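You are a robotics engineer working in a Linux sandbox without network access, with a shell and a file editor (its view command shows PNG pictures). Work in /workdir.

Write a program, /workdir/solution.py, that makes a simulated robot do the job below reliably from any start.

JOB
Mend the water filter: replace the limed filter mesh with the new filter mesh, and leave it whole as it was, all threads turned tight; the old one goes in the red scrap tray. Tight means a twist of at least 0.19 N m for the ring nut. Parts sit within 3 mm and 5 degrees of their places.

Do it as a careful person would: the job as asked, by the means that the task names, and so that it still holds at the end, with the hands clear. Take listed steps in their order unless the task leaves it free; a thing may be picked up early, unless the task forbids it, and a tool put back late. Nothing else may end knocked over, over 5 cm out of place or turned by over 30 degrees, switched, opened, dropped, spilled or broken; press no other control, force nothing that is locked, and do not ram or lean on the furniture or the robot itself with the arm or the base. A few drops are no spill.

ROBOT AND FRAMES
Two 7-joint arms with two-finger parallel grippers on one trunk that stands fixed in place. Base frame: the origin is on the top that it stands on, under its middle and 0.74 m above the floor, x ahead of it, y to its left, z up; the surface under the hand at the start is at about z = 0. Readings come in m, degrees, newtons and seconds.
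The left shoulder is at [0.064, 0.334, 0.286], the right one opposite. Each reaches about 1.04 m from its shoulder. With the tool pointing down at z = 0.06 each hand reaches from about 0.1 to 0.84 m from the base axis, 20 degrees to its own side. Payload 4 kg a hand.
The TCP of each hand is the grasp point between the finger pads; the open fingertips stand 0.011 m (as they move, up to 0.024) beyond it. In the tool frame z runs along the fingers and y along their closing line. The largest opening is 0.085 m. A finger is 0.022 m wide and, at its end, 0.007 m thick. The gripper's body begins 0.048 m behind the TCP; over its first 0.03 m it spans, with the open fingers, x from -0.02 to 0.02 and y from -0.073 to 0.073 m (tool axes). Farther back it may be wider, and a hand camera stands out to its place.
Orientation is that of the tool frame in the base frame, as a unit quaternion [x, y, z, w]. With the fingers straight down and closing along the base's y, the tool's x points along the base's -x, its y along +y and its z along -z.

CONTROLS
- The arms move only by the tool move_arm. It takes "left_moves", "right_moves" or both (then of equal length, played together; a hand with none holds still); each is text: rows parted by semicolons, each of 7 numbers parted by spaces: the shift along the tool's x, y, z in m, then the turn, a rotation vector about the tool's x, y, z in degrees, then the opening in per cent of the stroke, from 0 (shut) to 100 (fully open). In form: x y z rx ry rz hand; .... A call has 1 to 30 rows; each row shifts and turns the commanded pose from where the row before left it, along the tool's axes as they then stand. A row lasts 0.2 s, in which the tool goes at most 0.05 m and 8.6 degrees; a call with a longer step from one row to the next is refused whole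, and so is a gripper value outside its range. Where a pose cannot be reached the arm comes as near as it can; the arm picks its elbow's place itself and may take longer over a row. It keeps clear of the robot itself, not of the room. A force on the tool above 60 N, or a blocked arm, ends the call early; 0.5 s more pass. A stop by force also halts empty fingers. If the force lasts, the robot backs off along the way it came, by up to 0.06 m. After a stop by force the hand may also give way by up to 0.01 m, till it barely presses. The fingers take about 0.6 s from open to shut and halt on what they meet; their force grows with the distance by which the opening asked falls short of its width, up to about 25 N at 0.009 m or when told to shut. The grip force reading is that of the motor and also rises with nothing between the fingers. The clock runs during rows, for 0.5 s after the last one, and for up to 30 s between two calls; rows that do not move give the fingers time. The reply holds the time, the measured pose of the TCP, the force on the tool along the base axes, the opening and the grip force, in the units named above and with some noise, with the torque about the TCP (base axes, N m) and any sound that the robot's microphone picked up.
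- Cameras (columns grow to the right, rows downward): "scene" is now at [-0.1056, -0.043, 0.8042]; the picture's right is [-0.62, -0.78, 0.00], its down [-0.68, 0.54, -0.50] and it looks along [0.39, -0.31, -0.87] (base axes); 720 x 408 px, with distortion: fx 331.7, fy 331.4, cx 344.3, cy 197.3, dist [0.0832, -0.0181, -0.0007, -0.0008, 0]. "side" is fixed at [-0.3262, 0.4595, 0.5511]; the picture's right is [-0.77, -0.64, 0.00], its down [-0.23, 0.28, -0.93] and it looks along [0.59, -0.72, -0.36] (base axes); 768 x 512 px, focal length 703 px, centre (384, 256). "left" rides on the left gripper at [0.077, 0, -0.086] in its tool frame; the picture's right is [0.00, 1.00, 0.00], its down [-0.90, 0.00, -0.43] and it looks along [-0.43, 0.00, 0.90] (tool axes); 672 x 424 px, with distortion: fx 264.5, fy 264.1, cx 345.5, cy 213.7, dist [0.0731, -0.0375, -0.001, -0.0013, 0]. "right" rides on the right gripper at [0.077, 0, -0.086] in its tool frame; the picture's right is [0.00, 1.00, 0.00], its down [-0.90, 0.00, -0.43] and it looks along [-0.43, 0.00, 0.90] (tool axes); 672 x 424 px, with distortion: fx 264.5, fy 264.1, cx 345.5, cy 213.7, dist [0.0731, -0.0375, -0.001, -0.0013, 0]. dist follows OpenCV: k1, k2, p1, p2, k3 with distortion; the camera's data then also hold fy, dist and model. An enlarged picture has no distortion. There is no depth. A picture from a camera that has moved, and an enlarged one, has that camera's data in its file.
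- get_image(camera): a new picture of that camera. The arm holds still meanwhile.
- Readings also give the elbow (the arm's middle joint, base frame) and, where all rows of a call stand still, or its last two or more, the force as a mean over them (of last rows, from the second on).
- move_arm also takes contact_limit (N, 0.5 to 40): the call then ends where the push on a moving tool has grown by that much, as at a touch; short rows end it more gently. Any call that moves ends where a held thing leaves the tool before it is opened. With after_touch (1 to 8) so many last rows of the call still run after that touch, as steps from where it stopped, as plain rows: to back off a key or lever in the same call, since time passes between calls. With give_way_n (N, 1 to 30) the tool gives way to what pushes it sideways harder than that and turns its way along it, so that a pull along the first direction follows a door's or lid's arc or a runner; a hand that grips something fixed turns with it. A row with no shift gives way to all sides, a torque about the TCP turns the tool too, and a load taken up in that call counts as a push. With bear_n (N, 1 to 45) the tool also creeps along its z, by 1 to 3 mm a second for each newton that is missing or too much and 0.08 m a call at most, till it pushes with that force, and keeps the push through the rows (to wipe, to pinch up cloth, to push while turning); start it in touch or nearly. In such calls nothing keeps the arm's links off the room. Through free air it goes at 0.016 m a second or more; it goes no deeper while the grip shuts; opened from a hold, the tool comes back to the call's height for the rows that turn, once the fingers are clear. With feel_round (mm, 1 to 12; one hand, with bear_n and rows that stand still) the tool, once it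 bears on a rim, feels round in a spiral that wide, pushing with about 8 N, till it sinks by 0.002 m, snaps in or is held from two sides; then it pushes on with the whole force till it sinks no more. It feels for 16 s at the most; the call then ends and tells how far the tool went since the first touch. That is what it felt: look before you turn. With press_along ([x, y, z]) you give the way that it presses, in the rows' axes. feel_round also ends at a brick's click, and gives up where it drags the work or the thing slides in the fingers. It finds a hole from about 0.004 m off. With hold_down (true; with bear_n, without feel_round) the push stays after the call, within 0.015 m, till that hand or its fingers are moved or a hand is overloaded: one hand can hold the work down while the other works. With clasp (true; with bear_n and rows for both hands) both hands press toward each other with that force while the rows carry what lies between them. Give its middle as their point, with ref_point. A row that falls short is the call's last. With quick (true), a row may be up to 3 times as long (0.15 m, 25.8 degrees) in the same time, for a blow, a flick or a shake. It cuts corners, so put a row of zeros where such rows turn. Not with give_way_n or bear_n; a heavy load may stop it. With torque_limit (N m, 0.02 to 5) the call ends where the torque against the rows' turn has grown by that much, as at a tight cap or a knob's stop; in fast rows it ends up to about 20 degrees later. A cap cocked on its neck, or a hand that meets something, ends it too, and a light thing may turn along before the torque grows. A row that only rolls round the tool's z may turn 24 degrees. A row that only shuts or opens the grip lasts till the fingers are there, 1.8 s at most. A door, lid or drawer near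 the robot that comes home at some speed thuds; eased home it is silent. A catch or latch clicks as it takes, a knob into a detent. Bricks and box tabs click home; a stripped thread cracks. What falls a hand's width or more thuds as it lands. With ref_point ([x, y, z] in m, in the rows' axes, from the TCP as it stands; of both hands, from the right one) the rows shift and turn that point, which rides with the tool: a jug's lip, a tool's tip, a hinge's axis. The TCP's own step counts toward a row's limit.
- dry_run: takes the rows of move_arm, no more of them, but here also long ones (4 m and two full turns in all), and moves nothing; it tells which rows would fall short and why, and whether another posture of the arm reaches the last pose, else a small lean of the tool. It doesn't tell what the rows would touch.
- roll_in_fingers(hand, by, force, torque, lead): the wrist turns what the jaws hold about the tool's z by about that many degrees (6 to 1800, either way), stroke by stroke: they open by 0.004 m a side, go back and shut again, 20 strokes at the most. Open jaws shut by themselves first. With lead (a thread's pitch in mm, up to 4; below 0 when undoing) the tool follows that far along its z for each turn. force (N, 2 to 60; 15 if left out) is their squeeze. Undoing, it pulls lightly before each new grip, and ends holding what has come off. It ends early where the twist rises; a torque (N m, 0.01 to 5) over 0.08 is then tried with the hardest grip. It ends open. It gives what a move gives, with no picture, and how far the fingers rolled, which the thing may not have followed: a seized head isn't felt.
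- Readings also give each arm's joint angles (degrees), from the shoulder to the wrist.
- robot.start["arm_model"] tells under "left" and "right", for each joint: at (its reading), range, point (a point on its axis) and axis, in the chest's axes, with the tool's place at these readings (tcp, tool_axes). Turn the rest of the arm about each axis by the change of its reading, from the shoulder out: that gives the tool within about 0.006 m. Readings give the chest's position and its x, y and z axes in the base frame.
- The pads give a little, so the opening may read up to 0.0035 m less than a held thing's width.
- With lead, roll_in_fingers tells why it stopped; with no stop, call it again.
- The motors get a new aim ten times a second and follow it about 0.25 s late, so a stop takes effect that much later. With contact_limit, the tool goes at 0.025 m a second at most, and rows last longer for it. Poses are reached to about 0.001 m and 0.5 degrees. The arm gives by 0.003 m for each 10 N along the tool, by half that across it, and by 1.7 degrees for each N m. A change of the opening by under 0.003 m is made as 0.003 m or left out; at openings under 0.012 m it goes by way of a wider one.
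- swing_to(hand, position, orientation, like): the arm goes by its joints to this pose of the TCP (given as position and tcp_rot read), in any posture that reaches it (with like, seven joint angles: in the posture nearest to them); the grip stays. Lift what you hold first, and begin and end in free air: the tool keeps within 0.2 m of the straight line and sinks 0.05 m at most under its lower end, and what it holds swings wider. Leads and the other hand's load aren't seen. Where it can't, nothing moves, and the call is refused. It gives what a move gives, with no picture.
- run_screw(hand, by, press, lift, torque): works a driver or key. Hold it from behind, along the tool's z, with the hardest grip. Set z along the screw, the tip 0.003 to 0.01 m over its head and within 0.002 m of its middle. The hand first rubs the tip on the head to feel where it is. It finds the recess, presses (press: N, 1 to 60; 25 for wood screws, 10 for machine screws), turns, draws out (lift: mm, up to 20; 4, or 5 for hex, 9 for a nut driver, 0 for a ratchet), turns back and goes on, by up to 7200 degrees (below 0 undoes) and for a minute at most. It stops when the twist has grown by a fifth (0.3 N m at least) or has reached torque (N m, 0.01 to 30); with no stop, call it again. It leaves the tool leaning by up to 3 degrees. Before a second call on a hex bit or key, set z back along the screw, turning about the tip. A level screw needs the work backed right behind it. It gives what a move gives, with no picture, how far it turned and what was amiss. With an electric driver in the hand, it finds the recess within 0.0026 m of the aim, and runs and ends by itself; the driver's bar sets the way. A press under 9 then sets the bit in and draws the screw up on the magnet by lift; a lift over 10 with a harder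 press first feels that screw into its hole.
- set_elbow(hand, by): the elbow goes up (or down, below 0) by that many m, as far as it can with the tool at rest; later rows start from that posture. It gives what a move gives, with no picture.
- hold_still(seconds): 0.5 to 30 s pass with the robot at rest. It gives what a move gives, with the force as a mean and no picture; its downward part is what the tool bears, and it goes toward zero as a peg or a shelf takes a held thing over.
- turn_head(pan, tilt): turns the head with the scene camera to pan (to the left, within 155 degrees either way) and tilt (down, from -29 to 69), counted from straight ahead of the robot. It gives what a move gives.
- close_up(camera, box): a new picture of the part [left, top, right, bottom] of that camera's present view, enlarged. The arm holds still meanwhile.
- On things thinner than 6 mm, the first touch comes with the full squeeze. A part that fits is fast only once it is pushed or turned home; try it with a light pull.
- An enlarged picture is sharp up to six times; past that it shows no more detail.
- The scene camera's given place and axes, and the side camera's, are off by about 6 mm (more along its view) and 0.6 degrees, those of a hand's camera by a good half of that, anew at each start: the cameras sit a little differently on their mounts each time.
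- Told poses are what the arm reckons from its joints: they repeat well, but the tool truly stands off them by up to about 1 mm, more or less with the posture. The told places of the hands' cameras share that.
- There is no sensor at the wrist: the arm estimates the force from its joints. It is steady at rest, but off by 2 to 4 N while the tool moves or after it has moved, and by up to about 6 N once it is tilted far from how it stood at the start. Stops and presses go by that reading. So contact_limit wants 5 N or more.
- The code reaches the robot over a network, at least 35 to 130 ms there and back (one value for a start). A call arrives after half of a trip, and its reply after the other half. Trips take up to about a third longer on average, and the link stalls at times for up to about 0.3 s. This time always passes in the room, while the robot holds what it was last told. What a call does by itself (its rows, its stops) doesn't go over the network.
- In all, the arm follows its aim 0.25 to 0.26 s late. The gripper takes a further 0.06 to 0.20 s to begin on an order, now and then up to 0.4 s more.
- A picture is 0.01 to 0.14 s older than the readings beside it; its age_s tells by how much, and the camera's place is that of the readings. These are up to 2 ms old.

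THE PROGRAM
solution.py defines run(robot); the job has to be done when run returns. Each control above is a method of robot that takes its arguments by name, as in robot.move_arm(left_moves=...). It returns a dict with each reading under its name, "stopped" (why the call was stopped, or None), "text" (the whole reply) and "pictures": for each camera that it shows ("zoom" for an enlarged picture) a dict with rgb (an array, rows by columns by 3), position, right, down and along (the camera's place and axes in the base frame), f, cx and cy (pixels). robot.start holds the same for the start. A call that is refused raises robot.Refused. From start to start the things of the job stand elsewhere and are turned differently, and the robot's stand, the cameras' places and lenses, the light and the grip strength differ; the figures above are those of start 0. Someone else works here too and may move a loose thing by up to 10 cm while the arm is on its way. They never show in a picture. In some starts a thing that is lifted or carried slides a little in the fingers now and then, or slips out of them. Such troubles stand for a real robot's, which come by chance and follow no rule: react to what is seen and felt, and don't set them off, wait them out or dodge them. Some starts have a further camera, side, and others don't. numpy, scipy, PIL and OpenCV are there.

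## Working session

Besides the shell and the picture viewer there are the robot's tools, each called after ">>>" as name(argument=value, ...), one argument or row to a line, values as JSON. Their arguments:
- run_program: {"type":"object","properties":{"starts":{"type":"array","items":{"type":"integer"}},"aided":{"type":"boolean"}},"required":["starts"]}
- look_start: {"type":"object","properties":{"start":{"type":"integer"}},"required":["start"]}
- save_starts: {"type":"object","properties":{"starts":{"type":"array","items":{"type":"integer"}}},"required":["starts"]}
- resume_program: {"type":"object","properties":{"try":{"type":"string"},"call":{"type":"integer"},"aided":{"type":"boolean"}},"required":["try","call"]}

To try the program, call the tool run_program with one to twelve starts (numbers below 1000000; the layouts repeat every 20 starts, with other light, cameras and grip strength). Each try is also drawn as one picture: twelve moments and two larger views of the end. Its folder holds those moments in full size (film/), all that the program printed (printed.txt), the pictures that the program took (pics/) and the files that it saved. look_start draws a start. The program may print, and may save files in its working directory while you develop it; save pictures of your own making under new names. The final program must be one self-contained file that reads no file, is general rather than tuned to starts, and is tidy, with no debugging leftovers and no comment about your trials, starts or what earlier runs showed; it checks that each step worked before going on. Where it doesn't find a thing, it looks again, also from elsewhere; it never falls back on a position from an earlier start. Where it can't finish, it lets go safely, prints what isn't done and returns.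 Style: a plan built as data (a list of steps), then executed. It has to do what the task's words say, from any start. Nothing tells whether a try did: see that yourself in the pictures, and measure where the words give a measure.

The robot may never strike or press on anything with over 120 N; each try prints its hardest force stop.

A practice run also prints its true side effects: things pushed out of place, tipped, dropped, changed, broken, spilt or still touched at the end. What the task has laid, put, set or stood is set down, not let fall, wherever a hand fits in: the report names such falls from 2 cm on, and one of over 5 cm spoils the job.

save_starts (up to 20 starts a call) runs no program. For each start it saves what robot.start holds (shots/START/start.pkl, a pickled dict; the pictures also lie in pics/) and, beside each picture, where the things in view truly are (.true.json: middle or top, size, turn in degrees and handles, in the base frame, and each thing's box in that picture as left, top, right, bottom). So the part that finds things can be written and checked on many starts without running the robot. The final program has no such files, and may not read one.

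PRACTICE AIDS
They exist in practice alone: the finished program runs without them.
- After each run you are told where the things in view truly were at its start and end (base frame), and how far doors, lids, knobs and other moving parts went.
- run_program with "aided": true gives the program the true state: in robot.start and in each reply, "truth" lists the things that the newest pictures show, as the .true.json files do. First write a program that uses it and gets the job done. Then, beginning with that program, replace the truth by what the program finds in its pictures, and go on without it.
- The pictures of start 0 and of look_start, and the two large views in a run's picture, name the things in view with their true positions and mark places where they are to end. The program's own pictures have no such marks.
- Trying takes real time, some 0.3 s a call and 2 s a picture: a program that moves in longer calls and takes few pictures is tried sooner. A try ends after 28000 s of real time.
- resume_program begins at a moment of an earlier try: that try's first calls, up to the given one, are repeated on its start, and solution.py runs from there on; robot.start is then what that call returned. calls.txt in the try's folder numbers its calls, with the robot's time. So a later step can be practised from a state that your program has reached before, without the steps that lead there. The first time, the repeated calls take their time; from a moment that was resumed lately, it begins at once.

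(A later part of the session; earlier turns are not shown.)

```bash
cd /workdir && cat src/30_arm.py src/40_room.py
```

```text
# ---------------------------------------------------------------------------- the robot's body

# Balls (x, y, z, radius) that cover a hand with its cameras and wrist, in the tool frame.
HAND_BALLS = np.array([
    (0, 0.048, -0.045, 0.026), (0, -0.048, -0.045, 0.026), (0, 0.035, -0.075, 0.03),
    (0, -0.035, -0.075, 0.03), (0, 0, -0.09, 0.04), (0.078, 0, -0.095, 0.03),
    (-0.05, 0, -0.085, 0.028), (0, 0, -0.135, 0.043), (0.055, 0.025, -0.15, 0.026),
    (0.055, -0.025, -0.15, 0.026), (0, 0, -0.19, 0.043), (0, 0, -0.25, 0.05), (0, 0, -0.31, 0.058)])
# The mast of the head, with its foot, in the base frame.
MAST_BALLS = np.vstack([
    string_of_balls((0, 0, 0.1, 0.026), (-0.2, 0, 0.78, 0.026), 18),
    [(0, 0, 0.03, 0.052), (0.043, 0.012, 0.095, 0.026), (0.043, -0.012, 0.095, 0.026), (-0.06, 0, 0.095, 0.045)]])


def ball_gaps(first, second):
    """The least gap between two sets of balls, for each of many poses."""
    apart = np.linalg.norm(first[..., :, None, :3] - second[..., None, :, :3], axis=-1)
    return (apart - first[..., :, None, 3] - second[..., None, :, 3]).min(axis=(-1, -2))


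def with_radius(points, radius):
    return np.concatenate([points, np.broadcast_to(np.asarray(radius)[..., None], points.shape[:-1] + (1,))], -1)


def carried(poses, balls):
    """Balls of the tool frame, as they lie in the base frame at these poses."""
    return with_radius(poses[..., None, :3] + np.einsum("...ij,kj->...ki", axes_of(poses), balls[:, :3]), balls[:, 3])


class Link:
    """The line to the robot; it keeps the newest readings."""

    def __init__(self, robot):
        self.robot = robot
        self.readings = robot.start

    def call(self, control, **arguments):
        reply = getattr(self.robot, control)(**arguments)
        if "left_position" in reply:
            self.readings = reply
        return reply

    def enlarged(self, camera, whole, centre, radius):
        """The data of a new picture of what lies round a point, given the camera's whole view."""
        half = whole.size / 2 * np.clip(2 * radius / whole.pixel_size(centre) / whole.size[1], 1 / 6, 1.0)
        middle = np.clip(whole.project(centre), half, whole.size - half)
        box = [int(edge) for edge in np.concatenate([middle - half, middle + half])]
        return self.call("close_up", camera=camera, box=box)["pictures"]["zoom"]


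class Arm:
    """One arm: its reach, its readings and its moves."""

    def __init__(self, link, side):
        self.link, self.side = link, side
        start = link.robot.start
        model = start["arm_model"][side]
        points = np.array(model["point"]) + start["chest position"]
        self.shoulder = np.array([*points[0, :2], points[1, 2]])
        self.upper_arm = np.linalg.norm(points[3] - points[1])
        self.forearm = np.linalg.norm(points[5] - points[3])
        self.hand_length = np.linalg.norm(np.array(model["tcp"]) - model["point"][5])
        self.roll_sign = -np.sign(np.dot(model["axis"][6], model["tool_axes"][2]))
        self.outward = np.sign(self.shoulder[1])
        self.column = np.vstack([with_radius(string_of_balls(self.shoulder * (1, 1, 0), self.shoulder, 8), 0.05),
                                 [(*self.shoulder, 0.07)]])
        self.opening = self.width
        self.take_bearings()

    # readings

    def reading(self, name):
        return np.array(self.link.readings[f"{self.side}_{name}"])

    @property
    def position(self):
        return self.reading("position")

    @property
    def axes(self):
        return Rotation.from_quat(self.reading("tcp_rot")).as_matrix()

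    @property
    def width(self):
        return float(self.reading("gripper_width"))

    @property
    def pose(self):
        """The pose that the hand was sent to."""
        heading = bearing(self.aim_axes[:, 1]) + 90.0
        z = self.aim_axes[:, 2]
        return np.array([*self.aim, heading, np.degrees(np.arctan2(z @ level(heading), -z[2]))])

    def take_bearings(self):
        """Count further rows from where the tool is now."""
        self.aim, self.aim_axes = self.position, self.axes

    def azimuth(self, point):
        return bearing(point[..., :3] - self.shoulder)

    def twist(self):
        """How far the hand is turned from facing away from the shoulder, as the wrist has wound it."""
        pose = self.pose
        wound = self.roll_sign * self.reading("joint angles")[6]
        return wound + wrap(pose[3] - self.azimuth(pose) - wound)

    def polar(self, pose, twist=None):
        """A pose as the arm sees it from its shoulder: radius, azimuth, height, twist and tilt."""
        azimuth = self.azimuth(pose)
        twist = wrap(pose[3] - azimuth) if twist is None else twist
        return np.array([np.linalg.norm(pose[:2] - self.shoulder[:2]), azimuth, pose[2], twist, pose[4]])

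    def unpolar(self, keys):
        radius, azimuth, height, twist, tilt = np.moveaxis(np.asarray(keys, float), -1, 0)
        xy = self.shoulder[:2] + radius[..., None] * level(azimuth)[..., :2]
        return np.concatenate([xy, np.stack([height, azimuth + twist, tilt], -1)], -1)

    def sweep(self, keys):
        """Poses, a row apart, that swing round the shoulder through these polar keys and pause at each."""
        poses = [self.unpolar(keys[:1])]
        for start, end in zip(keys, keys[1:]):
            if np.abs(end - start).max() < 1e-6:
                continue
            radius, azimuth, height, twist, tilt = end - start
            length = np.linalg.norm([radius, np.radians(azimuth) * max(start[0], end[0]), height])
            count = int(max(length / 0.028, np.hypot(azimuth + twist, tilt) / 7.0)) + 1
            poses.append(self.unpolar(start + (end - start) * np.minimum(np.arange(1, count + 2) / count, 1.0)[:, None]))
        return np.vstack(poses)

    # the model

    def posture(self, poses):
        """Elbow, wrist and a reach margin (negative out of reach) for poses, with the elbow up."""
        axes = axes_of(poses)
        wrist = poses[..., :3] - self.hand_length * axes[..., 2]
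        span = np.linalg.norm(wrist - self.shoulder, axis=-1, keepdims=True)
        along = (wrist - self.shoulder) / span
        hinge = unit(np.cross(UP, along))
        near = (self.upper_arm ** 2 - self.forearm ** 2 + span ** 2) / (2 * span)
        rise = np.sqrt(np.maximum(self.upper_arm ** 2 - near ** 2, 0.0))
        elbow = self.shoulder + near * along + rise * np.cross(along, hinge)
        forearm = unit(wrist - elbow)
        wrist_hinge = np.cross(forearm, axes[..., 2])
        bend = np.degrees(np.arctan2(np.sum(wrist_hinge * hinge, -1), np.sum(forearm * axes[..., 2], -1)))
        fold = np.degrees(np.arccos(np.clip(np.sum(forearm * axes[..., 2], -1), -1, 1)))
        roll = np.degrees(np.arccos(np.clip(-np.sum(unit(wrist_hinge) * axes[..., 1], -1), -1, 1)))
        span = span[..., 0]
        slack = 0.002 * np.minimum(np.minimum(bend - 5.0, 115.0 - fold), 160.0 - roll)
        reach = np.minimum(span - 0.25, self.upper_arm + self.forearm - 0.008 - span)
        return elbow, wrist, np.minimum(reach, slack)

    def hand_balls(self, poses, opening):
        """Balls that cover the hand and its fingers at these poses."""
        y = opening / 2 + 0.006
        return carried(poses, np.vstack([HAND_BALLS, [(0, side * y, z, 0.013) for side in (-1, 1) for z in (0.006, -0.012)]]))

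    def link_balls(self, elbow, wrist):
        shoulder = np.broadcast_to(self.shoulder, elbow.shape)
        return (with_radius(string_of_balls(shoulder, elbow, 7)[..., 1:, :], 0.052),
                with_radius(string_of_balls(elbow, wrist, 6), 0.048))

    def body(self):
        """Balls that cover the whole arm as it stands."""
        links = self.link_balls(self.reading("elbow"), self.position - self.hand_length * self.axes[:, 2])
        return np.vstack([self.column, *links, self.hand_balls(self.pose, self.width)])

    # moves

    def rows(self, poses):
        """The rows that lead from the present aim through these poses."""
        rows, point, axes = [], self.aim, self.aim_axes
        for pose in poses:
            turn = Rotation.from_matrix(axes.T @ axes_of(pose)).as_rotvec(degrees=True)
            rows.append([*(axes.T @ (pose[:3] - point)), *turn])
            point, axes = pose[:3], axes_of(pose)
        return rows

    def moves(self, rows):
        percent = np.clip(100.0 * self.opening / STROKE, 0.0, 100.0)
        text = "; ".join(" ".join(f"{value:.6f}" for value in [*row, percent]) for row in rows)
        return {f"{self.side}_moves": text}

    def in_reach(self, poses):
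        """Whether the robot itself finds that it can pass through these poses."""
        picked = np.unique(np.linspace(0, len(poses) - 1, min(len(poses), 30)).round().astype(int))
        return "fall short" not in self.link.call("dry_run", **self.moves(self.rows(poses[picked])))["text"]

    def follow(self, poses, **limits):
        """Pass through the poses, a row for each; tell whether the last one was reached."""
        for piece in np.array_split(poses, -(-len(poses) // 30)):
            reply = self.link.call("move_arm", **self.moves(self.rows(piece)), **limits)
            miss = self.position - piece[-1, :3]
            if reply["stopped"] or np.linalg.norm(miss) > 0.012:
                self.take_bearings()
                return False
            self.aim, self.aim_axes = piece[-1, :3], axes_of(piece[-1])
        # The aim is only known from the readings after a stop, so let them correct it bit by bit.
        self.aim = self.aim + 0.25 * miss
        skew = Rotation.from_matrix(self.aim_axes.T @ self.axes).as_rotvec()
        self.aim_axes = self.aim_axes @ Rotation.from_rotvec(0.25 * skew).as_matrix()
        return np.linalg.norm(miss) < 0.004

    def line(self, goal, step):
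        start = self.pose
        change = goal - start
        change[3] = wrap(change[3])
        count = int(max(np.linalg.norm(change[:3]) / step, np.linalg.norm(change[3:]) / 6.0)) + 1
        return start + change * np.minimum(np.arange(1, count + 2) / count, 1.0)[:, None]

    def move(self, goal, step=0.015):
        """Go straight to a pose nearby."""
        return self.follow(self.line(goal, step))

    def settle(self, goal):
        """Go to a pose nearby, as exactly as the readings tell."""
        for _ in range(3):
            self.take_bearings()
            if np.linalg.norm(self.aim - goal[:3]) < 0.0004 and np.abs(self.aim_axes - axes_of(goal)).max() < 0.008:
                break
            self.move(goal)

    def feel(self, goal, step=0.004, force=6.0):
        """Go straight toward a pose, but stop at a touch; tell whether the way was free."""
        return self.follow(self.line(goal, step), contact_limit=force)

    def fingers(self, opening):
        self.opening = opening
        self.link.call("move_arm", **self.moves([[0.0] * 6] * 2))

    def work(self, control, **arguments):
        """A control in which the arm finds its own way."""
        reply = self.link.call(control, **arguments)
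        self.take_bearings()
        return reply

    def unwind(self):
        """Turn the hand, where it is, till it faces away from the shoulder."""
        now = self.polar(self.pose, self.twist())
        self.follow(self.sweep([now, now * (1, 1, 1, 0, 1)]))
        self.lift_elbow()

    def lift_elbow(self):
        """Bring the elbow back up where turning the wrist has swung it aside."""
        elbow, _, _ = self.posture(self.pose)
        if np.linalg.norm(elbow - self.reading("elbow")) > 0.06:
            self.work("set_elbow", hand=self.side, by=float(elbow[2] - self.reading("elbow")[2] + 0.01))



# ---------------------------------------------------------------------------- finding a way

class Room:
    """What the arms must keep clear of, and the ways between."""

    CELL = 0.01
    CORNER = np.array([-0.3, -0.9, 0.0])
    CELLS = (150, 180, 48)
    TALLEST = 0.28      # taken for whatever hides the bench up to this height

    def __init__(self, arms, view, known):
        """Whatever is neither bare bench, nor the robot, nor one of the known things, is in the way."""
        self.arms = arms
        picture = view.picture
        blocked = ~(view.bare | view.robot | picture.cover(np.vstack([fill(*post[2:]) + (*post[:2], 0, 0) for post in known]), 0.015))
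        blocked = cv2.morphologyEx(blocked.astype(np.uint8), cv2.MORPH_OPEN, disc(2))
        points = self.CORNER + self.CELL * np.moveaxis(np.indices(self.CELLS), 0, -1)
        low = points[:, :, :int(self.TALLEST / self.CELL) + 1]
        pixels = picture.project(low)
        solid = (sample(blocked, pixels) > 0.5) | ~picture.shows(pixels)
        solid[..., 1:] |= sample(view.robot, pixels[:, :, 1:]) > 0.5
        solid &= np.linalg.norm(low[..., :2], axis=-1) > 0.12
        free = np.ones(self.CELLS, bool)
        free[..., :low.shape[2]] = ~np.cumprod(solid, axis=-1).astype(bool)
        self.distance = (ndimage.distance_transform_edt(free) - 0.5).astype(np.float32) * self.CELL
        plain = picture.shows(pixels[:, :, 0]) & (sample(view.plain & ~view.robot, pixels[:, :, 0]) > 0.5)
        self.spots = points[:, :, 0][ndimage.distance_transform_edt(plain) * self.CELL > 0.04]

    def give_up_spot(self, point):
        """No longer count the bench round a point as free."""
        self.spots = self.spots[np.linalg.norm(self.spots[:, :2] - point[:2], axis=-1) > 0.07]

    def is_open(self, point):
        """Whether a point lies outside the things that are in the way."""
        return self.gap_to_things(np.array([[*point, 0.0]]), []) > 0.0

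    def gap_to_things(self, balls, posts):
        """The least gap from sets of balls to the things on the bench; a post is (x, y, radius, height)."""
        cells = np.moveaxis((balls[..., :3] - self.CORNER) / self.CELL, -1, 0)
        gaps = ndimage.map_coordinates(self.distance, cells, order=1, mode="nearest")
        for x, y, radius, height in posts:
            aside = np.hypot(balls[..., 0] - x, balls[..., 1] - y) - radius
            gaps = np.minimum(gaps, np.hypot(np.maximum(aside, 0.0), np.maximum(balls[..., 2] - height, 0.0)))
        return (gaps - balls[..., 3]).min(axis=-1)

    def gap(self, arm, poses, opening, posts, load=np.zeros((0, 4))):
        """The least room that an arm has at each pose; negative where it touches or cannot reach."""
        elbow, wrist, reach = arm.posture(poses)
        upper_arm, forearm = arm.link_balls(elbow, wrist)
        hand = arm.hand_balls(poses, opening)
        above_bench = (hand[..., :len(HAND_BALLS), 2] - hand[..., :len(HAND_BALLS), 3]).min(axis=-1)
        hand = np.concatenate([hand, carried(poses, load)], -2)
        whole = np.concatenate([hand, upper_arm, forearm], -2)
        others = np.vstack([MAST_BALLS] + [other.body() for other in self.arms if other is not arm])
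        return np.min([3.0 * reach, above_bench, self.gap_to_things(whole, posts), ball_gaps(whole, others),
                       ball_gaps(hand, arm.column), ball_gaps(hand, upper_arm)], axis=0)

    def routes(self, arm, goal, opening, posts, load):
        """Ways from where the hand is to a pose, the plain ones first: up, round the shoulder, and down."""
        start, end = arm.polar(arm.pose, arm.twist()), arm.polar(goal)
        ends = np.array([arm.pose, goal])
        end_gaps = self.gap(arm, ends, opening, posts, load)

        def clear(*keys):
            poses = arm.sweep(keys)
            # Near its ends a way may be as tight as they are.
            away = np.linalg.norm(poses[:, None, :3] - ends[:, :3], axis=-1)
            needed = np.minimum((end_gaps + 0.1 * away).min(axis=-1), 0.02) - 0.003
            return np.all(self.gap(arm, poses, opening, posts, load) > needed)

        for height in max(start[2], end[2]) + np.arange(0.0, 0.13, 0.03):
            keys = [start, *(np.array([start, end]) * (1, 1, 0, 1, 1) + (0, 0, height, 0, 0)), end]
            if clear(*keys):
                yield arm.sweep(keys)
        leeway = np.array([0.2, 25.0, 0.0, 60.0, 20.0])
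        low, high = np.minimum(start, end) - leeway, np.maximum(start, end) + leeway
        high[2] = 0.42
        for keys in grown_ways(start, end, low, high, clear):
            yield arm.sweep(keys)


def grown_ways(start, end, low, high, clear):
    """Chains of polar keys between two of them, found by growing a tree from each toward random keys."""
    random = np.random.default_rng(0)
    metres = np.array([1.0, 0.008, 1.0, 0.0015, 0.004])

    def nearest(tree, key):
        lengths = np.linalg.norm(([chain[-1] for chain in tree] - key) * metres, axis=-1)
        return tree[lengths.argmin()], lengths.min()

    trees = [[start]], [[end]]
    for turn in range(3000):
        tree, facing = trees[turn % 2], trees[1 - turn % 2]
        target = random.uniform(low, high)
        chain, length = nearest(tree, target)
        key = chain[-1] + (target - chain[-1]) * min(1.0, random.uniform(0.02, 0.15) / length)
        if not clear(chain[-1], key):
            continue
        tree.append(chain + [key])
        other, _ = nearest(facing, key)
        if clear(key, other[-1]):
            keys = (tree[-1] + other[::-1])[::1 - 2 * (turn % 2)]
            short = [0]
            while short[-1] < len(keys) - 1:
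                short.append(next((k for k in range(len(keys) - 1, short[-1] + 1, -1) if clear(keys[short[-1]], keys[k])), short[-1] + 1))
            yield [keys[k] for k in short]
            trees = [[start]], [[end]]


def fill(radius, height):
    """Balls that fill an upright cylinder standing on the origin."""
    size = min(radius, height / 2)
    rings = [(radius - size) * share * level(np.arange(0.0, 360.0, 20.0)) for share in (1.0, 0.5)]
    middles = np.unique(np.vstack([*rings, np.zeros(3)]).round(3), axis=0)
    return np.vstack([with_radius(middles + z * UP, size) for z in np.linspace(0.6 * size, height - 0.6 * size, 3)])
```

```bash
cd /workdir && cat src/50_eye.py src/55_things.py
```

```text
# ---------------------------------------------------------------------------- the hands' cameras

class Eye:
    """The camera of one hand."""

    def __init__(self, arm):
        self.arm, self.mount = arm, np.zeros(6)
        self.lens = arm.link.robot.start["pictures"][arm.side]
        self.offset = arm.axes.T @ (self.lens["position"] - arm.position)
        self.ways = {name: arm.axes.T @ self.lens[name] for name in ("right", "down", "along")}

    def placed(self, data):
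        """A picture whose camera is placed by the arm's readings, so that seeing and moving agree."""
        return Picture({**data, "position": self.arm.position + self.arm.axes @ self.offset}, self.mount)

    def wide(self):
        return self.placed(self.arm.link.call("get_image", camera=self.arm.side)["pictures"][self.arm.side])

    def close(self, centre, radius):
        """An enlarged picture of what lies round a point."""
        whole = self.placed({**self.lens, **{name: self.arm.axes @ way for name, way in self.ways.items()}})
        return self.placed(self.arm.link.enlarged(self.arm.side, whole, centre, radius))

    def calibrate(self, sightings, height):
        """Learn the camera's error from sightings (picture, point) of one point at about this height."""
        told = [(point - picture.origin) @ picture.axes for picture, point in sightings]

        def misfit(guess):
            terms = [guess[:3] / 0.004, guess[3:6] / np.radians(0.4), [(guess[8] - height) / 0.0005]]
            for (picture, _), seen in zip(sightings, told):
                picture.remount(guess[:6])
                miss = (guess[6:] - picture.origin) @ picture.axes - seen
                depth = (miss @ unit(seen)) * unit(seen)
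                terms.append((miss - depth) / 0.0003 + depth / (0.015 * np.linalg.norm(seen)))
            return np.concatenate(terms)

        start = np.concatenate([self.mount, np.mean([point for _, point in sightings], axis=0)])
        answer = optimize.least_squares(misfit, start, x_scale=0.001, loss="soft_l1")
        self.mount = answer.x[:6]
        return answer.x[6:], np.sqrt(np.mean(answer.fun ** 2))


# ---------------------------------------------------------------------------- what is where

SEATED = 0.004          # a part seen this near to its seat is on it; one that has caught stands much higher


def poses_at(points, headings, tilts):
    """Every pose made of one of these points, headings and tilts."""
    return np.array([(*point, heading, tilt) for point in np.atleast_2d(points) for heading in headings for tilt in tilts])


def grasps(part, place, tilts, headings=HEADINGS):
    """Poses that take a part by the end that is toward the hand, with the closing line square to its axis."""
    if abs(place.axis[2]) < 0.98:
        headings = np.unique(bearing(place.axis) + 180.0 * (np.round((np.array(headings) - bearing(place.axis)) / 180.0) % 2))
    poses = poses_at(part.middle(place), headings, tilts)
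    toward_hand = np.clip(-2.0 * axes_of(poses)[..., 2] @ place.axis, -1.0, 1.0)[:, None] * place.axis
    poses = shifted(poses, (part.grip - part.height / 2) * toward_hand)
    if not place.upright:
        tilt = np.radians(poses[:, 4])
        poses[:, 2] = np.maximum(poses[:, 2], part.lowest(place)[2] + 0.025 * np.cos(tilt) + 0.011 * np.abs(np.sin(tilt)))
    return poses


def righting_grasps(part, place):
    """Grasps from which tilting the hand the other way brings a part a quarter turn nearer to upright."""
    poses = grasps(part, place, (50.0, -40.0))
    leans = part.lean(place.axis @ axes_of(poses))
    return poses if place.axis[2] < -0.5 else poses[np.abs(leans) < 60.0]


class Hold:
    """A part in the fingers; its place there, and how far off the camera sees it, are in the tool frame."""

    def __init__(self, arm, part, place):
        self.arm, self.part, self.inside, self.bias = arm, part, None, np.zeros(3)
        self.note(place)

    def note(self, place):
        """Keep where the part is; between flat pads it is central, and square to their closing line."""
        if self.part.reversible and place.axis @ self.arm.axes[:, 2] > 0:
            place = Place(place.at(self.part.height), -place.axis)
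        flat = self.arm.axes * (1.0, 0.0, 1.0)
        self.inside = Place(flat.T @ (place.foot - self.arm.position), unit(flat.T @ place.axis))

    def place_at(self, point, axes):
        return Place(point + axes @ self.inside.foot, axes @ self.inside.axis)

    @property
    def place(self):
        return self.place_at(self.arm.position, self.arm.axes)

    @property
    def lowest(self):
        return self.part.lowest(self.place)

    @property
    def lean(self):
        return self.part.lean(self.inside.axis)

    @property
    def pitches(self):
        """The angles from upright at which the hand can bring the part to rest, the least first."""
        side = 90.0 + np.degrees(self.part.droop)
        return [pitch for pitch in (0.0, side, -side, 180.0) if abs(wrap(self.lean + pitch)) < 65.0]

    @property
    def firm(self):
        return self.part.width - 0.007 < self.arm.width < 2 * self.part.radius + 0.004

    @property
    def balls(self):
        """Balls of the tool frame that fill the part."""
        balls, across = fill(self.part.radius, self.part.height), np.array([0.0, 1.0, 0.0])
        turned = balls[:, :3] @ [np.cross(across, self.inside.axis), across, self.inside.axis]
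        return with_radius(self.inside.foot + turned, balls[:, 3])

    def poses(self, point, headings, pitch=0.0):
        """The hand's poses that rest the part on a point, at this angle from upright."""
        poses = poses_at(point, headings, [wrap(self.lean + pitch)])
        return shifted(poses, -np.array([self.part.lowest(self.place_at(0.0, axes)) for axes in axes_of(poses)]))


class Bench:
    """Where the filter, the tray and the loose parts are."""

    def __init__(self, filter_xy, tray_points, new_mesh_xy):
        self.filter = filter_xy
        self.places = {NUT: standing(filter_xy, NUT_TIGHT_Z), BOWL: standing(filter_xy, BOWL.seat),
                       OLD_MESH: standing(filter_xy, OLD_MESH.seat), NEW_MESH: standing(new_mesh_xy)}
        self.tray = self.tray_outline = None
        self.move_tray(tray_points)

    def move_filter(self, xy):
        for place in filter(self.on_filter, self.places.values()):
            place.foot[:2] += xy - self.filter
        self.filter = np.array(xy)

    def move_tray(self, points):
        self.tray_outline = cv2.convexHull(points[:, :2].astype(np.float32))
        self.tray = np.array(cv2.minAreaRect(self.tray_outline)[0])

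    def on_filter(self, place):
        return place.upright and 0.033 < place.foot[2] < 0.06 and np.linalg.norm(place.foot[:2] - self.filter) < 0.008

    def seated(self, part):
        place = self.places.get(part)
        return place is not None and self.on_filter(place) and place.foot[2] - part.seat < SEATED

    def in_tray(self, point):
        return cv2.pointPolygonTest(self.tray_outline, (float(point[0]), float(point[1])), False) > 0

    def floor(self, point):
        return TRAY_FLOOR if self.in_tray(point) else 0.0

    def aloft(self, part):
        """Whether a part is higher up than the bench or the tray would bear it."""
        return part.lowest(self.places[part])[2] > TRAY_FLOOR + 0.008

    def posts(self, work=None, tight=False):
        """The known things as posts (x, y, radius, height), but for those at a point where the hand has work."""
        posts = [(*self.filter, HEAD_RADIUS, HEAD_HEIGHT), (*self.filter, 0.023, SPIGOT_TOP), (*self.tray, TRAY_RADIUS, TRAY_RIM)]
        for part, place in self.places.items():
            middle, sideways = part.middle(place), np.linalg.norm(place.axis[:2])
            posts.append((*middle[:2], part.radius + sideways * part.height / 3, middle[2] + part.depth(-place.axis)))
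        return [post for post in posts if work is None
                or np.linalg.norm(post[:2] - work[:2]) > (post[2] + 0.04 if tight else min(post[2] + 0.008, 0.05))]

    # what pictures show

    def see_seal(self, picture):
        """Take the filter's axis from its red seal, if that shows."""
        seal = Sight(picture, SEAL_SHAPE).fit(standing(self.filter, SEAL_Z), 0.0015, shifts=np.eye(3)[:2])
        if seal and np.linalg.norm(seal.place.foot[:2] - self.filter) < 0.006:
            self.move_filter(seal.place.foot[:2])

    def see_on_filter(self, sight, part, z):
        """The fit of a part that sits on the filter at about this height."""
        start = standing(self.filter, z)
        fit = sight.fit(start, 0.0015)
        if np.linalg.norm((fit.place.foot - start.foot) * (1, 1, 0.4)) > 0.004:
            return Fit()
        low = part.seat - fit.place.foot[2]
        return sight.raised(fit, low) if part is not NUT and abs(low) < SEATED else fit

    def see_at_rest(self, sight, part, near, reach, likely=UP):
        """The fit of a part that rests on the bench or in the tray, within reach of a point."""
        fits = []
        for axes in part.rests:
            fit = sight.on_level(part, near * (1, 1, 0), reach, axes)
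            if fit:
                # Its depth is better known from what it rests on than from its size in the picture.
                low = self.floor(part.middle(fit.place)) - part.lowest(fit.place)[2]
                if abs(low) < 0.1 * (sight.picture.origin[2] - part.middle(fit.place)[2]):
                    fit.weight += 0.02 * (fit.place.axis @ likely)
                    fits.append(sight.raised(fit, low))
        return strongest(fits)

    def see_caught(self, sight, part):
        """The fit of a part that has caught on the filter, however it lies there."""
        return sight.anyhow(part, np.append(self.filter, 0.0), HEAD_RADIUS, np.arange(0.03, 0.13, 0.018))

    def see_tray(self, picture):
        """Take the tray's outline from a picture taken over it; tell whether it shows."""
        red = cv2.morphologyEx((hue(picture.logs(1.0), "red") > 0.6).astype(np.uint8), cv2.MORPH_OPEN, disc(4))
        if not red.any():
            return False
        points = picture.on_level(np.argwhere(red)[::5, ::-1].astype(float), TRAY_RIM / 2)
        points = points[(np.linalg.norm(points[:, :2] - self.tray, axis=-1) < 0.22)
                        & (np.linalg.norm(points[:, :2] - self.filter, axis=-1) > 0.06)]
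        if len(points) < 200:
            return False
        self.move_tray(points[np.linalg.norm(points - np.median(points, axis=0), axis=-1) < 0.16])
        return True
```

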